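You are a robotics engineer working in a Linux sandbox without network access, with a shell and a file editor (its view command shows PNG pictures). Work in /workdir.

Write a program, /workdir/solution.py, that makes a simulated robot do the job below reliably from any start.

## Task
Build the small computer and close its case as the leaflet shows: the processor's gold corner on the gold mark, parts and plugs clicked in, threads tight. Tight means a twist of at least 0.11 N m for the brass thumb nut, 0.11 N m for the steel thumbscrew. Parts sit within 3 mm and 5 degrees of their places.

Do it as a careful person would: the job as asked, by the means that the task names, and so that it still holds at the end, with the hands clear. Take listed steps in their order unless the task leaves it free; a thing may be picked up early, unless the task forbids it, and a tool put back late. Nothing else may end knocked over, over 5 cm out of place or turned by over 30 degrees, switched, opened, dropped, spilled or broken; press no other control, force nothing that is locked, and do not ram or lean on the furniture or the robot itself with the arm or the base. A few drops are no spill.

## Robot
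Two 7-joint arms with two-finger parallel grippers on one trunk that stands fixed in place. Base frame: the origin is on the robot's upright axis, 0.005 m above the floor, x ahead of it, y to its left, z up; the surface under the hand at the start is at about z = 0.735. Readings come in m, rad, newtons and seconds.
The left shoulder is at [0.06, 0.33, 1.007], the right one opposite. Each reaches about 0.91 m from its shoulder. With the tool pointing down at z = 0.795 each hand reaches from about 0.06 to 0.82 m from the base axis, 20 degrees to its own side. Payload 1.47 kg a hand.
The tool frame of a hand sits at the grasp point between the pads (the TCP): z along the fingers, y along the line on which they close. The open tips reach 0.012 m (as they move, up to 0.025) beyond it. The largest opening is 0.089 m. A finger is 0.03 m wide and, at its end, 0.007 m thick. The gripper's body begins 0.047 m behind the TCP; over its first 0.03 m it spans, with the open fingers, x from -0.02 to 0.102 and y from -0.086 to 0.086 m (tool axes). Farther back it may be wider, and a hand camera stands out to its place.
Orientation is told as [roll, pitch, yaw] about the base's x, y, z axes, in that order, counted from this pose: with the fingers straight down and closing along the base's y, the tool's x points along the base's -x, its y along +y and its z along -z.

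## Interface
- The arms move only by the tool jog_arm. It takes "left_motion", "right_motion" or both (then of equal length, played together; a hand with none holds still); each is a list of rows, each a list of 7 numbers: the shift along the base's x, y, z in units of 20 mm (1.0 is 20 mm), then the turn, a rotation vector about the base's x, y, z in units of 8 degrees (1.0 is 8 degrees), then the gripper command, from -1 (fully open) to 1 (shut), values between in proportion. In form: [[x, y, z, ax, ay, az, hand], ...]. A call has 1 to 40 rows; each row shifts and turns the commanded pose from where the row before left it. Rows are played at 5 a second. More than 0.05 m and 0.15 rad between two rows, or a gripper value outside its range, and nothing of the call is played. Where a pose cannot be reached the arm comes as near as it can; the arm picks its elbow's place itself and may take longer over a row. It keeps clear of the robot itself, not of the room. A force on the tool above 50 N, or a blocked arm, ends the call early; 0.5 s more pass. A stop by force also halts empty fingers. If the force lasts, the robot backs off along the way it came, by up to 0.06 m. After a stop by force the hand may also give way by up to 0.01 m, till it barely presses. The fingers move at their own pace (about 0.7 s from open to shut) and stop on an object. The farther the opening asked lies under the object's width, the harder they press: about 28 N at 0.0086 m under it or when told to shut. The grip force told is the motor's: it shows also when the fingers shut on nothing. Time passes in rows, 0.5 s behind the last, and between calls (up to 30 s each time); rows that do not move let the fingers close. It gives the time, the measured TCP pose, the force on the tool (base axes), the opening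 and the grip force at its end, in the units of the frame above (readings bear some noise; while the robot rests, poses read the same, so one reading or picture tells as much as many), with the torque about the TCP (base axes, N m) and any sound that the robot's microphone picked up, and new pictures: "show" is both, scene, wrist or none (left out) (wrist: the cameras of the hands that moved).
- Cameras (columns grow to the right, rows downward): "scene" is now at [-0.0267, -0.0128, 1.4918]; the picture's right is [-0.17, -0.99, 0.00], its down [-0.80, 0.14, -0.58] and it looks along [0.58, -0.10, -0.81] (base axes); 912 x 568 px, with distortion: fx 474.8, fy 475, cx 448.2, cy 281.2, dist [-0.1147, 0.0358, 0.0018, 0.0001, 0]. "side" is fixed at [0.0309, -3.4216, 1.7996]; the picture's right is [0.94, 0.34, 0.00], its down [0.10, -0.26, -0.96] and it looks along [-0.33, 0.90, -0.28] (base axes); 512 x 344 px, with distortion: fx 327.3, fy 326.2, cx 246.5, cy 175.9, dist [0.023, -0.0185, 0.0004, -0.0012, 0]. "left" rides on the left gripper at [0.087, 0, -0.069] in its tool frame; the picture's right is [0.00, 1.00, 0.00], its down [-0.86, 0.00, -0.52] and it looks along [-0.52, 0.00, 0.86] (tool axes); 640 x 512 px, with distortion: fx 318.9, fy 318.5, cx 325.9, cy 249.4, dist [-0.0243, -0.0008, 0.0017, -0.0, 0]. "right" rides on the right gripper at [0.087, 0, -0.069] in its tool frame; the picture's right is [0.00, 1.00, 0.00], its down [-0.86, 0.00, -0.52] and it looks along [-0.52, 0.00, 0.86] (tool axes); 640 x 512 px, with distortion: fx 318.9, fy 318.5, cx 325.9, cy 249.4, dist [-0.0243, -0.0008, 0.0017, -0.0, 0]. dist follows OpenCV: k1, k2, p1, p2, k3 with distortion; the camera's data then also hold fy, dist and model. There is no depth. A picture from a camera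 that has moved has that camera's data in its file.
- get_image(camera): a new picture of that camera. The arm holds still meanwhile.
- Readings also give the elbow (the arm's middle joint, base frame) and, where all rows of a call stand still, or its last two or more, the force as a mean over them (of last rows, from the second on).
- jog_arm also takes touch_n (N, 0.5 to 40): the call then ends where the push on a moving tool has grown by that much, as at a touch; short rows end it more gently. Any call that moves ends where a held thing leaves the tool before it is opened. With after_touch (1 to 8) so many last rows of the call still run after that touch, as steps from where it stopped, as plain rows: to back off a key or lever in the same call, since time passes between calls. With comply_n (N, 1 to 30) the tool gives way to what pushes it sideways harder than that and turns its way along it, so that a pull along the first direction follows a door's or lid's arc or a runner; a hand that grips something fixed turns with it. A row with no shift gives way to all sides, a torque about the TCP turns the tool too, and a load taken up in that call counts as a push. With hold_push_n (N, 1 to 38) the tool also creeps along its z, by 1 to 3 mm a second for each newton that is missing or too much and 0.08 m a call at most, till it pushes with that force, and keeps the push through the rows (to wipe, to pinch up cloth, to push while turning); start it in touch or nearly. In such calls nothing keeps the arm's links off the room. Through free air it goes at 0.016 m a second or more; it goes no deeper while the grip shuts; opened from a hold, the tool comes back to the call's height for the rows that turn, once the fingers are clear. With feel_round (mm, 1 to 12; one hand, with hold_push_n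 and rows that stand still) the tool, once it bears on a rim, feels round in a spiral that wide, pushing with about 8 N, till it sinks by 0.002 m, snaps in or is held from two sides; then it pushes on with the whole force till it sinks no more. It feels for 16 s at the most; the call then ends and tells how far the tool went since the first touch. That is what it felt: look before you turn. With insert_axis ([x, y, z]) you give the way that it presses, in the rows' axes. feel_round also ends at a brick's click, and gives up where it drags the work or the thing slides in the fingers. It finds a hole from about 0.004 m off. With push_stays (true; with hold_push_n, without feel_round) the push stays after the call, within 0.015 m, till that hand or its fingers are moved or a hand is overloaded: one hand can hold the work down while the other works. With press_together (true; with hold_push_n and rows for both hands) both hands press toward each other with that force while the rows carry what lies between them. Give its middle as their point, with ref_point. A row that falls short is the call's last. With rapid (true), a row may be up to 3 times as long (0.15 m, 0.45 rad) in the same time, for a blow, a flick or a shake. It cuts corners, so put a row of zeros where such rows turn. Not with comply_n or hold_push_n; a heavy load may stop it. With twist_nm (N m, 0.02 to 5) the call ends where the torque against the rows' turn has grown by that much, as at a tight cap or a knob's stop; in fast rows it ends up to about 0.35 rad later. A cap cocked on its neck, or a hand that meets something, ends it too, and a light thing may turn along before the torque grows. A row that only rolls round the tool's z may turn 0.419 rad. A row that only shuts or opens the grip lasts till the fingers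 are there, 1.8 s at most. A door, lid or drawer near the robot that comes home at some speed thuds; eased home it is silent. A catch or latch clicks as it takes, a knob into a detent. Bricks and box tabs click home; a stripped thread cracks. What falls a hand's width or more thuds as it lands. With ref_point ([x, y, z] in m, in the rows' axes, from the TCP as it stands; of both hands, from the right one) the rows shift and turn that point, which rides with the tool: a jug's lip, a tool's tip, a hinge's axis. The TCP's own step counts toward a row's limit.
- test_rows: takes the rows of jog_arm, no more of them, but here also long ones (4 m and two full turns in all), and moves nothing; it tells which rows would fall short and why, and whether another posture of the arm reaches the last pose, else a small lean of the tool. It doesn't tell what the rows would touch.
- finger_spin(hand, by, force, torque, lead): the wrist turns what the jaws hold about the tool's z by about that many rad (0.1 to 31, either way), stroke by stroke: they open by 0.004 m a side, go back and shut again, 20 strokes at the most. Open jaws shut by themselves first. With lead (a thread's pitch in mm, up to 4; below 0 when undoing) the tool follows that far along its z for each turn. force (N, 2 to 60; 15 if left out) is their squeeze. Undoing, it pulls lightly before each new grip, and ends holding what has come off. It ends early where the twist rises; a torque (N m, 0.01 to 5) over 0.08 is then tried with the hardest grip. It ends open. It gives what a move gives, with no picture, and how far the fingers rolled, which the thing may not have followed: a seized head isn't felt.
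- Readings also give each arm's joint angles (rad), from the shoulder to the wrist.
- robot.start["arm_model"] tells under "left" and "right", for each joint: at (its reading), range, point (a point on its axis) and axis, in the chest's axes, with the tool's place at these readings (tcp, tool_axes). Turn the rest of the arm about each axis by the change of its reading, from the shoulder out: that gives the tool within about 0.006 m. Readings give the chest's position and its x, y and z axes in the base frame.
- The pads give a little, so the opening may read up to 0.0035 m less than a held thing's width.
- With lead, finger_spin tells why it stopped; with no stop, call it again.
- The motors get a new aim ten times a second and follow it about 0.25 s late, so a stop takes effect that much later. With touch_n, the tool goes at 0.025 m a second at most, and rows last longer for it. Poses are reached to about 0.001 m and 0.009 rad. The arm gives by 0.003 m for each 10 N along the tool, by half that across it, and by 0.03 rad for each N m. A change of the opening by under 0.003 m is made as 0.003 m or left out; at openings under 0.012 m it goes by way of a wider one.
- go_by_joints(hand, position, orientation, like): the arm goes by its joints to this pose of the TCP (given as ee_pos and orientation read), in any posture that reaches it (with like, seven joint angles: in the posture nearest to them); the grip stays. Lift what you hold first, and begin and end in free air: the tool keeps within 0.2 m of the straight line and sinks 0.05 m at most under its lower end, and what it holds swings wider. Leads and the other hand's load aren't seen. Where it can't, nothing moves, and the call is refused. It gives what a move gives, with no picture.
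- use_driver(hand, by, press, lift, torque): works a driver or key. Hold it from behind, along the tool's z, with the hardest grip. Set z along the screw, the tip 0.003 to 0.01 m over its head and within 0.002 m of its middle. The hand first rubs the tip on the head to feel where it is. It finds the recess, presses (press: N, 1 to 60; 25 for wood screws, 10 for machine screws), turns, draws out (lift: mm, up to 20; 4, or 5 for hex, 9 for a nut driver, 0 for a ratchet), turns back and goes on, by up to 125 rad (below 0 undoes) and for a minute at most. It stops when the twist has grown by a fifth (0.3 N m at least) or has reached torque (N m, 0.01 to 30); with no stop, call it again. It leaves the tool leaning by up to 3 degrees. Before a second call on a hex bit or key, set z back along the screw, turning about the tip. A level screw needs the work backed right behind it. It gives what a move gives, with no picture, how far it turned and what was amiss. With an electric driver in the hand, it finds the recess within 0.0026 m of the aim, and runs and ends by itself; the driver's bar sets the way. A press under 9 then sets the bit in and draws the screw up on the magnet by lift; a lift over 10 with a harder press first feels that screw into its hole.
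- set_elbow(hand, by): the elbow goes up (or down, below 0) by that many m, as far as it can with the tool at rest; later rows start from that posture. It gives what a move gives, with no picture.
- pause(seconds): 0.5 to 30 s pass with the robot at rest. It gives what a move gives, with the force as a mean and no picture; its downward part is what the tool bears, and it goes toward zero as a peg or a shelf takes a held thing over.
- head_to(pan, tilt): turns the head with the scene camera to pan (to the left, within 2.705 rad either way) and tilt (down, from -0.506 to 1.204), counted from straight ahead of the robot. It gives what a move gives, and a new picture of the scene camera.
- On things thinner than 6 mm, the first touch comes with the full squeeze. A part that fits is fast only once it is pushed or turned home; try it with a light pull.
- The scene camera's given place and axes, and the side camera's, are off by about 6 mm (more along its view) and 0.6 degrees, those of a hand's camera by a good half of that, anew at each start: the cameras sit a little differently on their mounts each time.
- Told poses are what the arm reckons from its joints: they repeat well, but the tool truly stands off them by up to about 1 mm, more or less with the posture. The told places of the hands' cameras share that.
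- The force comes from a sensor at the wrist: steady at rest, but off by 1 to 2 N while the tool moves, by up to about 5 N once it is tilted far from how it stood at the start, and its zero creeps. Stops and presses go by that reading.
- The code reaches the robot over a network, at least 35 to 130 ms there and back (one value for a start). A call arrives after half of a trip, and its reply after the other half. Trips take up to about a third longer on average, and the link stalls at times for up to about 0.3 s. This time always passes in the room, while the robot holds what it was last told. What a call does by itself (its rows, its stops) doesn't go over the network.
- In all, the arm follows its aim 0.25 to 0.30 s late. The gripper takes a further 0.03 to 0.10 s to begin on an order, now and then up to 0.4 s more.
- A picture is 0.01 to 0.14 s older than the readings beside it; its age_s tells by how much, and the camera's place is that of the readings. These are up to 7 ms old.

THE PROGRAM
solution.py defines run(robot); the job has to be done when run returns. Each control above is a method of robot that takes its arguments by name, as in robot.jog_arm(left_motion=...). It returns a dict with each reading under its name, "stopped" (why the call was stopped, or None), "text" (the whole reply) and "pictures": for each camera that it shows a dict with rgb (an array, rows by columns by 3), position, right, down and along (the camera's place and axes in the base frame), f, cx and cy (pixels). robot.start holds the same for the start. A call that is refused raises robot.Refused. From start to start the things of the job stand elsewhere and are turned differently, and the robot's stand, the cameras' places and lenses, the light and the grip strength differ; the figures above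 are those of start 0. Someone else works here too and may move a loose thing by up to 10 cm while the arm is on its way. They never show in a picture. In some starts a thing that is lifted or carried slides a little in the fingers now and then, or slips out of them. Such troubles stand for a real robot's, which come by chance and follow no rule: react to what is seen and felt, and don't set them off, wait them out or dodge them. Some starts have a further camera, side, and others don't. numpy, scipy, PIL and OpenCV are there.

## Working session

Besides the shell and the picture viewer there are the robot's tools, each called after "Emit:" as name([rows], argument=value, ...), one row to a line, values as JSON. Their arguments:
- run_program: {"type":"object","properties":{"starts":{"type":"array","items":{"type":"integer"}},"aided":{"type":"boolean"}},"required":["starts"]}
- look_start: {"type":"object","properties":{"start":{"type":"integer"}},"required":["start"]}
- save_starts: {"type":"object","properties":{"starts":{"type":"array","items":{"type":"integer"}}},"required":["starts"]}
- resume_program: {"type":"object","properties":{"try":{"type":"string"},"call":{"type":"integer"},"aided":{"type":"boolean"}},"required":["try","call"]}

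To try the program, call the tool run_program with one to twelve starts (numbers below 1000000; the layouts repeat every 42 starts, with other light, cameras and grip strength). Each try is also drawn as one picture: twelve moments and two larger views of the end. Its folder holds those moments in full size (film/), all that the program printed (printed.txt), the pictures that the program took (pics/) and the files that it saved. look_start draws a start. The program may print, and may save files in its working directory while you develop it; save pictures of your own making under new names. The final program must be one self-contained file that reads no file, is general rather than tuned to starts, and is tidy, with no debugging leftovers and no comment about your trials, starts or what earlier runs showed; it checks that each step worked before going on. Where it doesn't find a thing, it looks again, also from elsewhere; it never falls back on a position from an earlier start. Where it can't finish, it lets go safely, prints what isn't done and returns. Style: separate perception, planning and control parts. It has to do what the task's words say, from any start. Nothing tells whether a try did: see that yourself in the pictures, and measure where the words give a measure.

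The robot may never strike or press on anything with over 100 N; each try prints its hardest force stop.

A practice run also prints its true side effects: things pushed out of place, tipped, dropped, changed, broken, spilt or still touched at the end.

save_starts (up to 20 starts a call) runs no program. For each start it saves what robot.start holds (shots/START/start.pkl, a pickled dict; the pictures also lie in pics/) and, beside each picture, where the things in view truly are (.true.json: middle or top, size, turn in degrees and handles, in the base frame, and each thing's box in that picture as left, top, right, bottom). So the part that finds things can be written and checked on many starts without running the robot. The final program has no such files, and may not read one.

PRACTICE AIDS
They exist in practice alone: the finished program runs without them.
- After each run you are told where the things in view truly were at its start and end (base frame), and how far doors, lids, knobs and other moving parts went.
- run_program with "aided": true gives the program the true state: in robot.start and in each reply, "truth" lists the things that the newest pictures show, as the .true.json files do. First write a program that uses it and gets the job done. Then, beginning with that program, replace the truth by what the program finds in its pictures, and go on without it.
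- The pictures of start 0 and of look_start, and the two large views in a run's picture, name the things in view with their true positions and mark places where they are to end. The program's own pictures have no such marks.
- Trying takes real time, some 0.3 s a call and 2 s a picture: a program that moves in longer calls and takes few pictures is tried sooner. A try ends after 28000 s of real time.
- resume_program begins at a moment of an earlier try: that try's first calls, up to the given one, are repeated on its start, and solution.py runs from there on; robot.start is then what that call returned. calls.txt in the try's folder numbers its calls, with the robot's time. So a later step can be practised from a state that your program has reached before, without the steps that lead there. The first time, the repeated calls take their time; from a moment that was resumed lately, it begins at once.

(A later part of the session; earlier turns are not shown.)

```bash
cd /workdir; sed -n 268,362p src/s_skills.py; cat src/t_job.py src/r_hand.py
```

```text
                    self.drag(part)
                self.planner.graze = min(self.planner.graze + 0.5 * MM, 2 * MM)
                raise Failed(f"the fingers have no room to take the {part.name}")
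            hand, T = stance.hand, stance.tool(part.T)
            log("  pick", hand.side, [*part.grips, *part.spare_grips, stance.grip].index(stance.grip), "cost %.2f width %.1f open %.1f" % (stance.cost, stance.grip.width * 1e3, stance.opening * 1e3), pp(T))  #DEV
            self.take_overview(hand, part)
            self.rise(hand)
            hand.set_opening(stance.opening)
            self.go(hand, backward(T, APPROACH), T, *stance.later)
            views = [self.look(hand)]
            part.astray = self.scene.follow_resting(part, views) <= least_support * (not part.home)
            if not part.astray and np.all(np.less(gap(planned, part.T), (leeway, 0.15))):
                self.grasp(stance, part)
                self.overview.lifted, self.planner.graze = True, 0.0
                self.lift(hand, 0.01 if stance.later else 0.03)
                return stance
        raise Failed(f"it could not be told where the {part.name} lies")

    def lay_down(self, hand):
        """Lowers the held part until it touches, and lets it go."""
        hand.touch(-Z * 0.25, 2.5, 0.008)
        hand.let_go(min(hand.grip.width + 0.014, WIDEST))
        hand.jog([backward(hand.aim, APPROACH)], touch_n=7)

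    def set_aside(self, hand):
        """Lays the held part down in a free place on the bench, a plug in its berth, or else where it is."""
        part, planner, case = hand.part, self.planner, self.scene.case.T
        if planner.is_free(part):
            self.rise(hand)
            T = planner.free_place(hand)
            if T is not None:
                self.go(hand, shift(z=0.015) @ T @ hand.grip.T, T @ hand.grip.T)
        elif part.meeting is not None:
            way = planner.carrying(part, part.T, case @ part.meeting) if gap(part.T, case @ part.berth)[0] > 0.03 else []
            way += [shift(z=0.008) @ case @ part.berth] * planner.can_lay(hand, case @ part.berth)
            hand.jog([T @ hand.grip.T for T in way], touch_n=LEAD_PULL)
        log("  set aside", pp(hand.T))  #DEV
        self.lay_down(hand)
        part.astray, part.origin = True, None

    def drag(self, part):
        """Drags a loose part toward the open, with the finger tips pressed lightly on its top."""
        stance = self.planner.dragging(part)
        if stance:
            hand, T = stance.hand, stance.tool(part.T)
            step = (stance.later[0] - T)[:3, 3]
            log("  nudge", hand.side, pp(T), step * 1e3)  #DEV
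            self.rise(hand)
            hand.set_opening(0)
            self.go(hand, backward(T, 0.02), T, *stance.later)
            zero = hand.force
            if hand.touch(T[:3, 2] * 0.026, 2.5, 0.01):
                hand.bear_down(4, zero)
                hand.touch(step, 8, 0.02)
                part.T = shift(*step) @ part.T
            hand.jog([backward(hand.aim, APPROACH)], touch_n=7)

    def draw_case(self):
        """Slides the case a little toward the robot, by its front wall."""
        hand, case = self.hands[1], self.scene.case
        T, self.case_drawn, self.overview = case.T @ CASE_GRIP.T, True, Overview()
        log("  draw case")  #DEV
        self.rise(hand)
        hand.set_opening(0.014)
        self.go(hand, backward(T, 0.035), T)
        self.look_at_case(hand)
        if not hand.touch((T - hand.aim)[:3, 3], 6, 0.02):
            hand.set_opening(0)
            hand.jog([case.T @ shift(x=-CASE_DRAW) @ CASE_GRIP.T], pace=0.02)
            hand.ease()
            self.scene.move(case, case.T @ shift(x=(hand.T - T)[:3, 3] @ case.T[:3, 0]))
            hand.set_opening(0.014)
        hand.glide(backward(hand.aim, APPROACH))
        self.scene.follow(case, self.view_case(hand), (2, 2, 0), (0, 0, 0.7))

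    def locate(self, part):
        """Makes sure of where a part lies, and draws the case off it if it is caught behind that."""
        hood = self.scene.hood
        if part.T is None or part.astray:
            self.search(part)
        if self.scene.is_behind_case(part) and not (self.case_drawn or hood.seated):
            if self.planner.picking_cost(part, hood.T) > DESPERATE_COST:
                self.draw_case()

    def move_hood_from(self, part):
        """Moves the hood if it stands over a part or too close to it."""
        planner, hood = self.planner, self.scene.hood
        if not hood.seated and HOOD_BULK.at(hood.T).distance(part.centre) < 0.12:
            cost = planner.picking_cost(part, hood.T)
            if cost > (DESPERATE_COST if part.home else CRAMPED_COST - 1) and cost > planner.picking_cost(part, shift(y=-1) @ hood.T) + 1:
                stance = self.pick(hood, lambda: planner.hood_removal(part))
                stance.hand.glide(*stance.later, pace=0.08)
                self.lay_down(stance.hand)

    def move_from_case(self, screw):
SETBACKS = Failed, ValueError, IndexError, cv2.error  # the last three come of views that show nothing of use


def persist(skill, *arguments):
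    """Tries a skill until it works; if it never does, the last failure stands."""
    for attempts_left in reversed(range(ATTEMPTS)):
        try:
            return skill(*arguments)
        except SETBACKS:
            log("FAILED", traceback.format_exc(0 if isinstance(sys.exc_info()[1], Failed) else 9).strip())  #DEV
            if not attempts_left:
                raise


def run(robot):
    builder = Builder(robot)
    try:
        try:
            persist(builder.survey)
            for part in builder.scene.parts:
                persist(builder.install, part)
        except SETBACKS as failure:
            print(f"Gave up, as {failure}.")
        persist(builder.stand_clear)
    except (*SETBACKS, Stuck) as failure:
        print(f"The hands stay where they are, as {failure}.")
    missing = [part.name for part in builder.scene.parts if not part.seated]
    print(f"Not done: {', '.join(missing)}." if missing else "The computer is built and its case is closed.")
# ======================================================================================
# Control: the hands, and the skills built from their moves
# ======================================================================================

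TOOL_DOWN = pose(np.diag([-1.0, 1.0, -1.0]))


def orientation_of(T):
    """A tool pose's roll, pitch and yaw as the robot counts them. Where they are not unique, any of them will do."""
    with warnings.catch_warnings():
        warnings.simplefilter("ignore")
        return Rotation.from_matrix((T @ TOOL_DOWN)[:3, :3]).as_euler("xyz")


class Failed(Exception):
    """A step did not work out."""


class Refusal(Failed):
    """The robot would not make a move."""


class Stuck(Exception):
    """A hand cannot get free, so the arms must not move any more."""


class Hand:
    """One arm with its gripper and camera. Both hands share the robot's latest readings."""

    def __init__(self, robot, side, readings):
        self.robot, self.side, self.readings = robot, side, readings
        chest = pose(Rotation.from_matrix(np.array(readings["chest axes"]).T).as_matrix(), readings["chest position"])
        self.kinematics = Kinematics(robot.start["arm_model"][side], chest)
        self.mount, self.error = np.eye(4), np.eye(4)
        self.aim, self.opening = self.T, self.width
        self.part, self.grip, self.fumbles = None, None, 0
        self.clicked, self.trail = False, collections.deque(maxlen=8)

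    def _reading(self, name):
        return np.array(self.readings[f"{self.side}_{name}"], float)

    @property
    def T(self):
        told = pose(Rotation.from_euler("xyz", self._reading("orientation")).as_matrix(), self._reading("ee_pos"))
        return self.error @ told @ TOOL_DOWN

    @property
    def joints(self):
        return self._reading("joint angles")

    @property
    def force(self):
        return self._reading("force")

    @property
    def width(self):
        return float(np.clip(self._reading("width"), 0, WIDEST))

    @property
    def load(self):
        """The box round the held part, in the tool's frame."""
        return self.part.bounds.at(inverse(self.grip.T)) if self.part else None

    @property
    def placed(self):
        return gripper_shape(self.width + bool(self.part) * MM).at(self.T)

    def correct(self, change):
        """Takes in by how much the tool truly stands off its reading; that holds until the arm swings elsewhere."""
        self.error, self.aim = rigid(change @ self.error), rigid(change @ self.aim)
        if self.part:
            self.part.T = self.T @ inverse(self.grip.T)

    def _call(self, control, aim=None, **arguments):
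        """Runs a control. The robot goes on from `aim`, or from where the tool is if the call ended early."""
        try:
            reply = getattr(self.robot, control)(**arguments)
        except self.robot.Refused as refusal:
            log("REFUSED", self.side, control, self.joints, {k: np.array(v) for k, v in arguments.items()}, self.readings["left_joint angles"], self.readings["right_joint angles"])  #DEV
            raise Refusal(f"the robot refused a move: {refusal}") from refusal
        self.readings.update(reply)
        reply["short"] = bool(reply["stopped"]) or any("out of reach" in name for name in reply)
        self.aim = self.T if aim is None or reply["short"] else aim
        if self.part:
            self.part.T = self.T @ inverse(self.grip.T)
        heard = str(reply.get("heard"))
        self.clicked = heard.rfind("snap") > heard.rfind("pop") or self.clicked and "pop" not in heard
        log_call(self, control, aim, arguments, reply)  #DEV
        if self.part and self.width < 0.5 * MM:
            self.part.astray, self.part = True, None
            raise Failed("it slipped out of the fingers")
        if self.part and self.width < self.grip.width - 6 * MM:
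            self.grip, self.fumbles = Grip(self.grip.T, self.width), np.inf
            raise Failed("it has twisted in the fingers")
        return reply

    def jog(self, targets, pace=0.2, rest=1, **options):
        """Moves straight through the poses at a pace in m/s, then rests for some rows."""
        grip, rows, before = float(np.clip(1 - self.opening / (WIDEST / 2), -1, 1)), [], self.aim
        for T in targets:
            step = step_between(before, T)
            count = int(np.ceil(max(np.linalg.norm(step[:3]) / (0.2 * pace), np.linalg.norm(step[3:]) / 0.12, 1e-6)))
            rows += [[*(step / count / np.repeat((0.02, 8 * DEG), 3)).tolist(), grip]] * count
            before = T
        rows += [[0.0] * 6 + [grip]] * rest
        for first in range(0, len(rows), 40):
            reply = self._call("jog_arm", before, **{f"{self.side}_motion": rows[first:first + 40]}, **options)
            if reply["short"]:
                break
        return reply

    def glide(self, *targets, **options):
        """Moves straight through free air."""
        if self.jog(targets, **options)["short"]:
            raise Failed(f"the {self.side} hand was stopped on its way")

    def swing(self, *route, halvings=4):
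        """Goes through postures by the joints. With a load the robot refuses some wide swings; those are made in halves."""
        for joints in route:
            self.correct(inverse(self.error))
            start, T = self.joints, self.kinematics.forward(joints)[0][0]
            try:
                if self._call("go_by_joints", T, hand=self.side, position=T[:3, 3].tolist(),
                              orientation=orientation_of(T).tolist(), like=joints.tolist())["short"]:
                    raise Failed(f"the {self.side} arm was stopped on its way")
                self.trail.append(start)
            except Refusal:
                if not halvings:
                    raise
                self.swing((start + joints) / 2, joints, halvings=halvings - 1)

    def touch(self, step, force, pace):
        """Goes on by a step, up to a touch; tells whether there was one."""
        return self.jog([shift(*step) @ self.aim], pace, touch_n=force)["short"]

    def loaded(self, T, force):
        """The aim at which the springy arm stands at a pose with that much more force on the tool."""
        return stepped(T, -self.kinematics.give(self.joints) @ force)

    def wiggle(self, T, radius):
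        """Circles round a pose, out to a radius and back, while pressing down lightly."""
        ways = [min(1, 3 * share, 3 - 3 * share) * bearing(1080 * share) for share in np.linspace(0, 1, 25)]
        self.jog([self.loaded(shift(*radius * way) @ T, 3.5 * Z - 1.5 * way) for way in ways], rest=2)

    def bear_down(self, force, zero):
        """Presses straight down with about that force."""
        self.jog([self.loaded(self.aim, force * Z + zero - self.force)], pace=0.02, rest=2)

    def ease(self):
        """Takes all force off without moving."""
        self.jog([self.T], pace=0.04, rest=2)

    def set_opening(self, opening):
        if abs(opening - self.opening) > MM:
            self.opening = opening
            self.jog([])

    def let_go(self, opening):
        self.part = None
        self.set_opening(opening)

    def look(self, partner):
        picture = self.robot.get_image(camera=self.side)["pictures"][self.side]
        view = View(picture, self.mount, Shape.join([self.placed, partner.placed]), self.joints)
        view.told = self.error @ view.told
        save_view(view, self)  #DEV
        return view
```

```bash
cd /workdir; cat src/f_scene.py src/e_detect.py
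```

```text
BENCH_HEIGHT = 0.738
BENCH_BY_CASE = shift_mm(-242, 645)
LEAST_MERIT, SURE_MERIT = 0.25, 0.42


class Scene:
    """Where the things are, as far as the pictures have shown."""

    def __init__(self, parts):
        self.case, self.bench, self.leaflet, self.tray = (Thing(*named) for named in (
            ("case", CASE), ("bench", BENCH), ("leaflet", LEAFLET), ("tray", TRAY)))
        self.card_rack, self.disk_rack = Thing("card holder", CARD_RACK), Thing("disk holder", DISK_RACK)
        self.parts, self.hood = parts, next(part for part in parts if part.shape is HOOD)
        self.things = [self.case, self.bench, self.leaflet, self.tray, self.card_rack, self.disk_rack, *parts]

    @property
    def level(self):
        return self.case.T[2, 3]

    def scenery(self, *without):
        return Shape.join([FLOOR] + [thing.placed for thing in self.things if thing.T is not None and thing not in without])

    def held_by(self, thing):
        return [part for part in self.parts if part.home and part.home[0] == thing.name]

    def holder_of(self, part):
        return next((thing for thing in self.things if part in self.held_by(thing)), None)

    def loose_parts(self):
        return [part for part in self.parts if part.T is not None and not part.home and part is not self.hood]

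    def is_behind_case(self, part):
        x, y, _ = apply(inverse(self.case.T) @ part.T, part.middle)
        return x > 0.118 and abs(y) < 0.2

    def nearest_place(self, part):
        """Of the poses in the case that seat a part, the one nearest to how it stands."""
        return min((part.seat @ twin for twin in part.twins), key=lambda place: gap(self.case.T @ place, part.T)[1])

    def is_in_place(self, part, distance=0.002, angle=3 * DEG):
        return np.all(np.less(gap(self.case.T @ self.nearest_place(part), part.T), (distance + part.size / 100, angle)))

    def laden(self, thing):
        """The shape of a thing with the parts that it holds, and the scenery round them."""
        held = self.held_by(thing)
        return Shape.join([thing.shape, *(part.shape.at(part.home[1]) for part in held)]), self.scenery(thing, *held)

    def move(self, thing, T):
        """Gives a thing a new pose, or none; the parts that it holds go with it."""
        thing.T = T
        for part in self.held_by(thing):
            part.T = None if T is None else T @ part.home[1]

    def obstacles(self, *without):
        """Coarse boxes for the arms to keep off; until the case is found, room for any layout."""
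        if self.case.T is None:
            walls = [WALLS[:1].at(flat_pose(x, 0.5, 0.7, yaw * DEG)) for x, yaw in ((0.1, 16), (0.65, -16))]
            return Shape.join([TRUNK, *walls, Shape.of(box((150, 2000), 3000, (0, 900), GREY), box((720, 2000), 3000, (0, 1010), GREY))])
        boxes = [TRUNK, WALLS.at(self.bench.T), CASE_BULK.at(self.case.T)]
        if self.hood.T is None or self.disk_rack.T is None:
            boxes.append(BENCH.at(self.bench.T @ shift(z=0.16)))
        return Shape.join(boxes + [thing.bulk.at(thing.T) for thing in self.things[1:] if thing.T is not None and thing not in without
                                   and (thing.T[2, 3] < self.level + 0.06 or thing is self.hood)])

    def finger_obstacles(self, part, graze):
        """All that the fingers must keep off when they handle a part, less the depth by which they may graze it."""
        shape = Shape.join([self.scenery(part, self.bench), Shape.join([BENCH, WALLS]).at(self.bench.T @ shift_mm(z=-1))])
        shape.half -= graze
        return shape

    def find_case(self, views):
        """Finds the case roughly; the bench and the leaflet get a first place beside it."""
        ground = Shape.of(box(9000, 9000, (700, 725), BENCH_BLUE))
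        T = sweep(CASE, shift(0.57, 0, BENCH_HEIGHT), 0.22, 30, views, ground)[1]
        fit = fit_shape(CASE, T, freedom(T, (7, 7, 9), (0.3, 0.3, 2)), clearest_views(views, CASE.at(T), ground, 1), ground, 5, 2)
        log("find_case", round(fit.support, 2), fit.count, pp(fit.T))  #DEV
        if fit.support > 0.4 and fit.count > 500:
            self.case.T = flat_pose(*fit.T[:3, 3], yaw_of(fit.T))
            self.bench.T, self.leaflet.T = self.case.T @ BENCH_BY_CASE, self.case.T @ shift(0.18, 0.33)
        return self.case.T is not None

    def calibrate(self, views, shifts, turns):
        """Fits the case in each view, then solves for its pose and for the errors of the cameras' mounts."""
        mounts = list({id(view.mount): view.mount for view in views}.values())
        ground = FLOOR.at(shift(z=self.level))
        ground.colour = BENCH.colour
        fits = [fit_shape(CASE, self.case.T, freedom(self.case.T, shifts, turns), [view], ground, 5, 2) for view in views]
        usable = [(view, fit) for view, fit in zip(views, fits) if fit.count > 300 and fit.support > 0.4]
        arm_error = np.diag(np.repeat((0.35 * MM, 0.04 * DEG), 3) ** 2)
        weights = [np.linalg.cholesky(np.linalg.inv(9 * fit.covariance + arm_error)).T for _, fit in usable]

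        def residuals(unknown):
            case, errors = twisted(self.case.T, unknown[:6]), unknown[6:].reshape(-1, 6)
            mount_of = {id(mount): twisted(np.eye(4), error) for mount, error in zip(mounts, errors)}
            apart = [case[2, :2] / (0.03 * DEG), (errors / np.repeat((8 * MM, 0.5 * DEG), 3)).ravel()]
            for (view, fit), weight in zip(usable, weights):
                seen = view.told @ mount_of[id(view.mount)] @ inverse(view.T) @ fit.T
                apart.append(weight @ twist_between(case, seen))
                if view.touch is not None:
                    apart.append((apply(inverse(seen), view.touch)[2:] - BOARD_TOP * MM) / (0.1 * MM))
            return np.concatenate(apart)

        solution = least_squares(residuals, np.zeros(6 + 6 * len(mounts)), loss="soft_l1", x_scale=MM)
        log("calibrate", len(usable), np.array([f.support for f in fits]), "touch", np.array([apply(inverse(f.T), v.touch)[2] * 1e3 - 16 for v, f in usable if v.touch is not None]), "rms", np.sqrt(np.mean(solution.fun ** 2)).round(2), solution.x * 1e3)  #DEV
        change = twisted(self.case.T, solution.x[:6]) @ inverse(self.case.T)
        for thing in self.things:
            thing.T = None if thing.T is None else change @ thing.T
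        for mount, error in zip(mounts, solution.x[6:].reshape(-1, 6)):
            mount[:] = twisted(np.eye(4), error)
        return all(sum(view.mount is mount for view, _ in usable) >= 4 for mount in mounts)

    def fit(self, thing, guess, free, views, tries=1, trace=None):
        shape, scenery = self.laden(thing)
        views = clearest_views(views, shape.at(guess), scenery)
        fit = fit_shape(shape, guess, free, views, scenery, min(1.6 + 35 * thing.size, 6), tries)
        fit.colour = colour_agreement(shape.at(fit.T), views, scenery)
        fit.presence = trace.presence(fit.T) if trace else 0
        fit.doubts = sum(gap(T, fit.T)[0] < 0.006 for T in thing.misses) + 5 * (scenery.distance(apply(fit.T, thing.middle)) < -MM)
        return fit

    def anchor(self, views):
        """For each view, the correction that puts the case in its place: the arm's error. Follows the case if it has slid."""
        def fit_each():
            shape = Shape.join([CASE, HOOD.at(self.hood.home[1])]) if self.hood.seated else CASE
            scenery = self.scenery(self.case, self.hood.seated and self.hood)
            fits = [fit_shape(shape, self.case.T, freedom(self.case.T, 1.3, 0.18), [view], scenery, 5) for view in views]
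            log("    anchor", *("%.2f %d %s" % (fit.support, fit.count, tw(self.case.T, fit.T)) for fit in fits))  #DEV
            return fits, max(fits, key=lambda fit: fit.count)

        fits, widest = fit_each()
        if widest.count > 150 and widest.support < 0.4:
            found = self.search(self.case, [self.case.T], 0.11, 30, views)
            if found.support > widest.support + 0.08:
                self.move(self.case, flat_pose(*found.T[:2, 3], self.level, yaw_of(found.T)))
                fits, widest = fit_each()
        good = [fit.count > 80 and fit.support > 0.3 for fit in fits]
        drift = sum(twist_between(self.case.T, fit.T) * usable for fit, usable in zip(fits, good)) / 4
        self.move(self.case, twisted(self.case.T, drift * (1, 1, 0, 0, 0, 1)))
        return [self.case.T @ inverse(fit.T) if usable else np.eye(4) for fit, usable in zip(fits, good)]

    def follow(self, thing, views, shifts, turns, frame=None, further=4):
        """Fits a thing near where it is thought to be, or further off if it is not there; tells its support, or 0 if it is not seen."""
        frame = shift(*apply(thing.T, thing.middle)) if frame is None else frame
        free = freedom(thing.T, shifts, turns, frame)
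        near, far = self.fit(thing, thing.T, free, views), self.fit(thing, thing.T, (free.T * further).T, views, 3)
        fit = max(near, far, key=lambda fit: fit.support * np.sqrt(max(near.count, far.count))
                  - 0.17 * np.linalg.norm(twist_between(thing.T, fit.T) @ np.linalg.pinv(free)))
        log("    follow", thing.name, "near %.2f far %.2f c %.2f n %d" % (near.support, far.support, fit.colour, fit.count), "moved", tw(frame, fit.T @ inverse(thing.T) @ frame))  #DEV
        note_fit(self, thing, fit, views)  #DEV
        seen = (fit.support - 0.18) * np.sqrt(fit.count) > 1.2 and (fit.colour > 0.1 or fit.support > 0.45)
        if seen:
            self.move(thing, fit.T)
        return fit.support * seen

    def is_perched(self, thing, T):
        """Whether a loose thing would lie on or lean against something other than the bench."""
        return thing.shape.at(T).corners()[:, 2].min() > self.level + 0.003 or thing.slant(T, thing.rests) > 10 * DEG

    def follow_resting(self, part, views):
        """Fits a part that rests on something, after the holder that it stands in; tells its support."""
        holder = self.holder_of(part)
        if holder not in (None, self.case) and not self.follow(holder, views, (1, 1, 0), (0, 0, 0.4)):
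            return 0
        height, tilt = (0.7, 0.8) if not holder and self.is_perched(part, part.T) else (0.3, 0.1)
        return self.follow(part, views, (1.5, 1.5, height), (tilt, tilt, 0.05 / part.size), further=(4, 4, 1, 1, 1, 4))

    def settle(self, part, views):
        """Lets a loose part tilt or rise, if that fits the views clearly better."""
        frame = shift(*apply(part.T, part.middle))
        level, free = (self.fit(part, part.T, freedom(part.T, *play, frame), views, 3)
                       for play in (((2, 2, 0.1), (0, 0, 3)), (2, (4, 4, 3))))
        log("    settle", part.name, "%.2f %.2f" % (level.support, free.support), tw(part.T, level.T), tw(part.T, free.T))  #DEV
        part.T = free.T if free.support > level.support + 0.08 else level.T

    def orient(self, part, views, bias=0):
        """Tells by its markings which way round a part lies whose outline does not show that."""
        if part.shape in MARKINGS and (part.strayed or part.shape is not MEMORY):
            (ways, marks), scenery = MARKINGS[part.shape], self.scenery(part)
            views = clearest_views(views, part.placed, scenery, 12 if part.shape is FAN else 4)
            scores = [sum(marks(part.T @ way, view, scenery) for view in views) + bias * (way is ways[0]) for way in ways]
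            log("    orient", part.name, np.array(scores))  #DEV
            best = ways[np.argmax(scores)]
            part.T, part.home = part.T @ best, part.home and (part.home[0], part.home[1] @ best)

    def search(self, thing, guesses, reach, leeway, views, trace=None):
        """The best fit of a thing that rests near one of the guesses."""
        shape, scenery = self.laden(thing)
        found = sorted((sweep(shape, T, reach, leeway, views, scenery, trace) for T in guesses), key=lambda hit: -hit[0])
        log("  swept", [((apply(T, thing.middle)[:2] * 1e3).astype(int).tolist(), round(s, 2)) for s, T in found[:4]])  #DEV
        fits, play = [Fit(None)], 1.2 + 8 * thing.size
        for score, T in found[:8 if trace else 3 + len(found) // 12]:
            if score > 0.6 * found[0][0]:
                height, tilt = (4, 7) if self.is_perched(thing, T) else (0.1, 0)
                free = freedom(T, (play, play, height), (tilt, tilt, 1.5 + 0.1 / thing.size), shift(*apply(T, thing.middle)))
                fits += [self.fit(thing, T @ way, free, views, 1, trace) for way in turns(1 + (thing is self.hood))]
        fits.sort(key=lambda fit: -fit.merit)
        log("search", thing.name, *("(%.2f s%.2f c%.2f p%.2f n%d %s)" % (f.merit, f.support, f.colour, f.presence, f.count, (apply(f.T, thing.middle) * 1e3).round()) for f in fits[:3] if f.T is not None))  #DEV
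        return fits[0]

    def find_near(self, thing, guesses, leeway, views):
        """Finds a large thing within some 14 cm of a guess, by a finer search if need be; tells whether it was found."""
        fit = self.search(thing, guesses, 0.14, leeway, views)
        if fit.support < 0.35:
            tiles = [shift(x, y) @ T for T in guesses for x, y in itertools.product((-0.085, 0, 0.085), repeat=2)]
            fit = max(fit, self.search(thing, tiles, 0.045, leeway, views), key=lambda fit: fit.support)
        if fit.support > 0.22:
            self.move(thing, fit.T)
        return fit.support > 0.22

    def find_fixtures(self, views):
        """Finds the bench, the leaflet, the hood and the holders, with the parts that stand in them."""
        self.move(self.case, self.case.T)
        self.bench.T, self.leaflet.T = self.case.T @ BENCH_BY_CASE, None
        self.bench.T = fit_shape(BENCH, self.bench.T, freedom(self.bench.T, (8, 8, 0), (0, 0, 0.3), self.case.T), views,
                                 Shape.join([self.scenery(self.bench), TRUNK]), 12).T
        return all([self.find_near(thing, [self.case.T @ shift(x, y) for x in xs], leeway, views) for thing, xs, y, leeway in (
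            (self.hood, (-0.08, 0.04, 0.16), -0.43, 90), (self.leaflet, (0.22,), 0.33, 15), (self.tray, (-0.17,), 0.11, 15),
            (self.disk_rack, (-0.1,), 0.42, 60), (self.card_rack, (0.08,), 0.37, 45))])

    def bench_spots(self, part, views):
        """The places on the bench that have a part's colours."""
        hiding = Shape.join([TRUNK, self.scenery(part, self.bench)[1:]])
        height = part.shape.at(part.rests[0]).centre[:, 2].max()
        grid = apply(self.bench.T, np.dstack(np.broadcast_arrays(*np.ogrid[0:0.6:0.003, -1.24:-0.01:0.003], height)))
        return colour_spots(part.shape, np.median(part.bounds.half), grid, views, hiding, 10 if part.pitch else 6) - height * Z

    def fit_at_home(self, part, views, trace):
        """The fit of a part in its holder, which is looked for first."""
        holder = self.holder_of(part)
        if not holder or holder is not self.case and not self.find_near(holder, [holder.T], 90, views):
            return Fit(None)
        T = holder.T @ part.home[1]
        fit = self.fit(part, T, freedom(T, 1.5, 1.5), views, 2, trace)
        log("  at home", part.name, "s%.2f c%.2f p%.2f n%d" % (fit.support, fit.colour, fit.presence, fit.count), tw(T, fit.T))  #DEV
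        fit.support += -0.1 if holder is self.case else 0.1
        return fit

    def find(self, part, views, trace=None):
        """Finds a part in its holder, where its trace is, or else lying or leaning on the bench; tells the merit of the best fit."""
        def enter(fit, merit):
            ranked.append((merit, fit))
            ranked.sort(key=lambda entry: -entry[0])

        def weigh(guesses, odds=1.0):
            fit = self.search(part, guesses, 0.008 if trace else 0.8 * min(part.size, 0.025), 180, views, trace)
            enter(fit, odds * fit.merit)

        ranked, at_home = [], self.fit_at_home(part, views, trace)
        enter(at_home, 1.1 * at_home.merit + 0.04)
        for T in part.misses[-1:]:
            unmoved = self.fit(part, T, freedom(T, 2, 3), views, 3, trace)
            enter(unmoved, 0.8 * unmoved.merit)
        if trace:
            weigh(trace.flat_poses())
            weigh(trace.tipped_poses(), 0.88)
        else:
            places = self.bench_spots(part, views)
            for count, rest in enumerate(part.rests):
                if count < 2 or ranked[0][0] < SURE_MERIT + 0.08:
                    weigh([shift(*place) @ rest for place in places])
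            for _, fit in ranked[:3]:
                if fit.merit > 0.6 * LEAST_MERIT and ranked[0][0] < SURE_MERIT:
                    foot = shift(*apply(fit.T, part.middle)[:2], part.shape.at(fit.T).corners()[:, 2].min())
                    weigh([foot @ T for T in part.leanings()], 0.88)
        best = ranked[0][1]
        if best.merit > LEAST_MERIT:
            part.T, part.astray = best.T, best.merit < SURE_MERIT
            if best is not at_home:
                part.home, part.strayed = None, True
                self.settle(part, views)
            self.orient(part, views)
        return best.merit
def likeness(rgb, colour):
    """How well pixels agree with a colour (0 to 1), allowing for shade and a colour cast."""
    apart = np.log((np.asarray(rgb, np.float32) + 15) / (np.asarray(colour, np.float32) + 15))
    shade = apart @ LUMA
    leeway = (0.04 + 0.4 * np.var(np.log(np.add(colour, 15)), -1)).astype(np.float32)
    return np.exp(-((apart * apart) @ LUMA - shade * shade) / leeway - ((shade + 0.15) / 0.75) ** 2)


def kinship(rgb, shape):
    """How much more pixels look like a shape than like the bench."""
    return np.max([likeness(rgb, colour) for colour in np.unique(shape.colour[shape.hard], axis=0)], 0) - likeness(rgb, BENCH_BLUE)


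def colour_agreement(placed, views, scenery):
    """How well the pictures show a placed shape's colours where it should be in sight."""
    points, solids = placed.inner_points(80)
    agreement = [np.zeros(1)]
    for view in views:
        index, pixels = Shape.join([placed, scenery, view.blinds]).cast(view.eye, unit(points - view.eye))[1], view.project(points)
        seen = view.shows(pixels) & (index >= 0) & (index < len(placed))
        if seen.any():
            agreement.append(likeness(view.sample(pixels[None, seen])[0], placed.colour[index[seen]]))
    return np.concatenate(agreement).mean()


def clearest_views(views, placed, scenery, count=4):
    """The views that show the most of a placed shape."""
    corners = placed.bounds().corners()
    points = 0.6 * corners + 0.4 * corners.mean(0)

    def worth(view):
        depth = np.linalg.norm(points - view.eye, axis=1)
        free = Shape.join([scenery, view.blinds]).cast(view.eye, unit(points - view.eye))[0] > depth - 0.01
        return np.mean(free * view.shows(view.project(points))) ** 2 / (depth.mean() + 0.1)

    ranked = sorted(((worth(view), i) for i, view in enumerate(views)), reverse=True)
    return [views[i] for value, i in ranked[:count] if value > 0]


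def silhouette(view, placed):
    """The pixels that a placed shape covers, with a narrow margin."""
    covered = np.zeros(view.rgb.shape[:2], np.uint8)
    for corners in placed.corners().reshape(-1, 8, 3):
        if np.mean(apply(inverse(view.T), corners)[:, 2]) > 0.012:
            cv2.fillConvexPoly(covered, cv2.convexHull(view.project(corners).astype(np.int32)), 1)
    return cv2.dilate(covered, None) > 0


def edge_tensor(rgb):
    """For each pixel: the strength of the edge there (0 to 1), and the doubled direction across it."""
    logs = np.log(rgb.astype(np.float32) + 15)
    dx, dy = (cv2.Sobel(logs, cv2.CV_32F, *order, scale=1 / 8) for order in ((1, 0), (0, 1)))
    xx, yy, xy = (cv2.GaussianBlur(product @ LUMA, (0, 0), 0.6) for product in (dx * dx, dy * dy, dx * dy))
    return np.array([xx + yy, xx - yy, 2 * xy]) / (xx + yy + 0.06 ** 2)


def colour_spots(shape, radius, grid, views, hiding, count):
    """The points of an even, level grid at which a round patch with edges and a shape's colours stands out most from the bench."""
    sums = np.zeros((3, *grid.shape[:2]))
    for view in views:
        pixels = view.project(grid).astype(np.float32)
        seen = cv2.remap(np.uint8(~silhouette(view, Shape.join([view.blinds, hiding]))), pixels, None, cv2.INTER_NEAREST) > 0
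        rgb, edges = (cv2.remap(image, pixels, None, cv2.INTER_LINEAR)[seen] for image in (view.rgb, edge_tensor(view.rgb)[0]))
        sums[:, seen] += unit(view.eye - grid[seen])[:, 2] ** 8 * [np.ones_like(edges), kinship(rgb, shape) + 0.7 * edges, edges]
    cells = radius / np.linalg.norm(grid[0, 1] - grid[0, 0])
    seen, value, edges = sums / (sums[0] + 1e-6) * (sums[0] > 1e-4)
    around = ndimage.uniform_filter(value, int(6 * cells)) / (ndimage.uniform_filter(seen, int(6 * cells)) + 1e-6)
    score = np.prod([ndimage.gaussian_filter(sign, 0.6 * cells, mode="constant") for sign in ((value - around) * seen, edges)], 0)
    is_peak = (score == ndimage.maximum_filter(score, int(3 * cells))) & (score > 0.01)
    log("  spots", [((p[:2] * 1e3).astype(int).tolist(), round(s, 2)) for s, p in sorted(zip(score[is_peak], grid[is_peak]), key=lambda a: -a[0])[:count]])  #DEV
    return grid[is_peak][np.argsort(-score[is_peak])[:count]]


def edge_field(rgb, shape, blur):
    """For each pixel: the doubled direction across the edge there, and the way toward a shape's colours."""
    directions = np.dstack([*edge_tensor(rgb)[1:], *np.gradient(4 * kinship(rgb, shape))[::-1]]).astype(np.float32)
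    return cv2.GaussianBlur(directions, (0, 0), blur) - cv2.GaussianBlur(directions, (0, 0), 4 * blur)


def sweep(shape, guess, reach, leeway, views, scenery, trace=None):
    """The best score and pose among all level shifts (up to reach) and turns (up to leeway degrees) of a shape."""
    placed = shape.at(guess)
    middle, radius = placed.bounds().centre[0], np.linalg.norm(placed.bounds().half[0, :2])
    chosen = clearest_views(views, placed, scenery, 4 if radius > 0.1 else 2)
    pixel = min((np.linalg.norm(view.eye - middle) / view.K[0, 0] for view in chosen), default=MM)
    step = max(1.5 * pixel, reach / 25, min(radius / 15, 0.003))
    ticks = np.linspace(-reach, reach, 1 + 2 * int(np.ceil(reach / step)))
    offsets, placed = np.array([(x, y, 0) for x in ticks for y in ticks]), placed[placed.radius > radius / 25]
    fields, best = [], (0.0, guess)
    for view in chosen:
        around = np.maximum(view.project(middle + Shape.CORNERS * (placed.bounds().radius[0] + reach + 5 * step)), 0).astype(int)
        window = np.s_[around[:, 1].min():around[:, 1].max() + 9, around[:, 0].min():around[:, 0].max() + 9]
        fields.append(np.zeros((*view.rgb.shape[:2], 4), np.float32))
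        fields[-1][window] = edge_field(view.rgb[window], shape, 0.4 * step / pixel)
    for heading in np.arange(15 - leeway, leeway, 30) * DEG:
        turned = shift(*middle) @ turn(Z * heading) @ shift(*-middle)
        edges = [Edges(view, placed.at(turned), scenery, 2 + 0.15 * radius / pixel) for view in chosen]
        edges = [(e, field) for e, field in zip(edges, fields) if len(e.points)]
        count = int(np.ceil(30 * DEG * radius / step / 1.2))
        for angle in ((np.arange(count) + 0.5) / count - 0.5) * 30 * DEG:
            further, score = shift(*middle) @ turn(Z * angle) @ shift(*-middle), np.zeros(len(offsets))
            for e, field in edges:
                pixels = e.view.project(offsets[:, None] + apply(further, e.points)).astype(np.float32)
                across = np.arctan2(e.normal[:, 1], e.normal[:, 0]) - angle
                expected = np.c_[e.weight * np.cos(2 * across), e.weight * np.sin(2 * across),
                                 e.inward * np.cos(across), e.inward * np.sin(across)].astype(np.float32)
                score += cv2.remap(field, pixels, None, cv2.INTER_LINEAR).reshape(len(offsets), -1) @ expected.ravel()
            score /= 20 + sum(e.weight.sum() for e, _ in edges)
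            T = further @ turned @ guess
            if trace:
                score *= 1 + trace.presence(T, offsets[:, None])
            if score.max() > best[0]:
                best = score.max(), shift(*offsets[score.argmax()]) @ T
    return sweep(shape, best[1], 0.025, 15, views, scenery) if reach > 0.08 else best


def fan_likeness(T, view, scenery):
    """How well a view shows the fan's four struts and its seven twisted blades where a pose has them."""
    eye = apply(inverse(T), view.eye) / MM - 30 * Z
    side = np.sign(eye[0])
    angle, radius = np.meshgrid(np.linspace(0, 2 * np.pi, 112, endpoint=False), np.arange(14.5, 27, 1.5))
    face = np.dstack([np.full_like(angle, 12.5 * side), radius * np.cos(angle), radius * np.sin(angle)])
    points = apply(T, (face + 30 * Z) * MM)
    solid = Shape.join([FAN.at(T), scenery, view.blinds]).cast(view.eye, unit(points - view.eye).reshape(-1, 3))[1].reshape(angle.shape)
    seen = (solid > 0) & (solid < len(FAN)) & view.shows(view.project(points))
    x, y, z = (eye + np.multiply.outer((np.linspace(-9, 7.5, 12) - eye[0]) / (12.5 * side - eye[0]), face - eye)).transpose(3, 1, 2, 0)
    out = np.hypot(y, z) - 20
    clear = seen & (out.min(2) > -7) & (np.abs(face[..., 1:]).min(2) > 3.5)
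    if clear.sum() < 50:
        return 0.0
    red, _, blue = np.log(view.sample(view.project(points)) + 15).transpose(2, 0, 1)
    struts = np.mean(((red - ndimage.uniform_filter1d(red, 16, axis=1, mode="wrap") - 0.3) * seen)[:, ::28]) * side
    swirl = np.unwrap(np.arctan2(z, y)) / DEG - 1.4 - (2.37 - 0.059 * out + 0.024 * x) * x + (1.11 + 0.168 * out) * out
    on_blade = np.any((np.diff(swirl // (360 / 7)) != 0) & (out[..., 1:] < 7.2), 2)[clear]
    tint = (blue - red)[clear] - (blue - red)[clear].mean()
    return unit(eye)[0] ** 2 * (struts + on_blade @ np.tanh(tint / (tint.std() + 0.01)) / seen.size)


def surface_colours(shape, T, places, view, scenery):
    """The logarithms of the colours at some places (mm) on a shape, weighted by nearness; zeros unless the view shows them all."""
    points = apply(T, np.array(places) * MM)
    depth, pixels = np.linalg.norm(points - view.eye, axis=1), view.project(points)
    free = Shape.join([shape.at(T), scenery, view.blinds]).cast(view.eye, unit(points - view.eye))[0] > depth - 0.002
    return np.log(view.sample(pixels[None])[0] + 15) / depth.mean() if np.all(free & view.shows(pixels)) else 0 * points


def gold_likeness(T, view, scenery):
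    """How much yellower than the rest of the processor's lid a view is where a pose has its gold corner."""
    red, green, blue = surface_colours(PROCESSOR, T, [(-16, 16, 4.8), (-13, 16, 4.8), (-16, 13, 4.8), (0, 15, 4.8)], view, scenery).T
    yellow = (red + green) / 2 - blue
    return max(0, yellow[:3].mean() - yellow[3] - 0.4)


def edge_likeness(shape, T, view, scenery):
    """How many more of a shape's edges than by chance a view shows where a pose has them."""
    fit = fit_shape(shape, T, freedom(T, 0.5, 0.5), [view], scenery, 3, 0)
    return fit.count * (fit.support - 0.28)


def contact_likeness(T, view, scenery):
    """How well a view shows a memory module's strip of contacts, and the dark notch in it, where a pose has them."""
    red = surface_colours(MEMORY, T, [(x, 0, 2.2) for x in (6.5, 7.7, 8.9, -6.5, -7.7, -8.9)], view, scenery)[:, 0]
    return red[3:].min() - red[:3].min() + 0.1 * edge_likeness(MEMORY, T, view, scenery)


MARKINGS = {FAN: (FAN_TURNS, fan_likeness), PROCESSOR: (turns(4), gold_likeness),
            MEMORY: ([face @ side for face in turns(2, X, 21) for side in turns(2)], contact_likeness),
            HEAT_SINK: ([face @ side for face in turns(2, X, 9.85) for side in turns(4)[:2]],
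                        functools.partial(edge_likeness, HEAT_SINK))}
```

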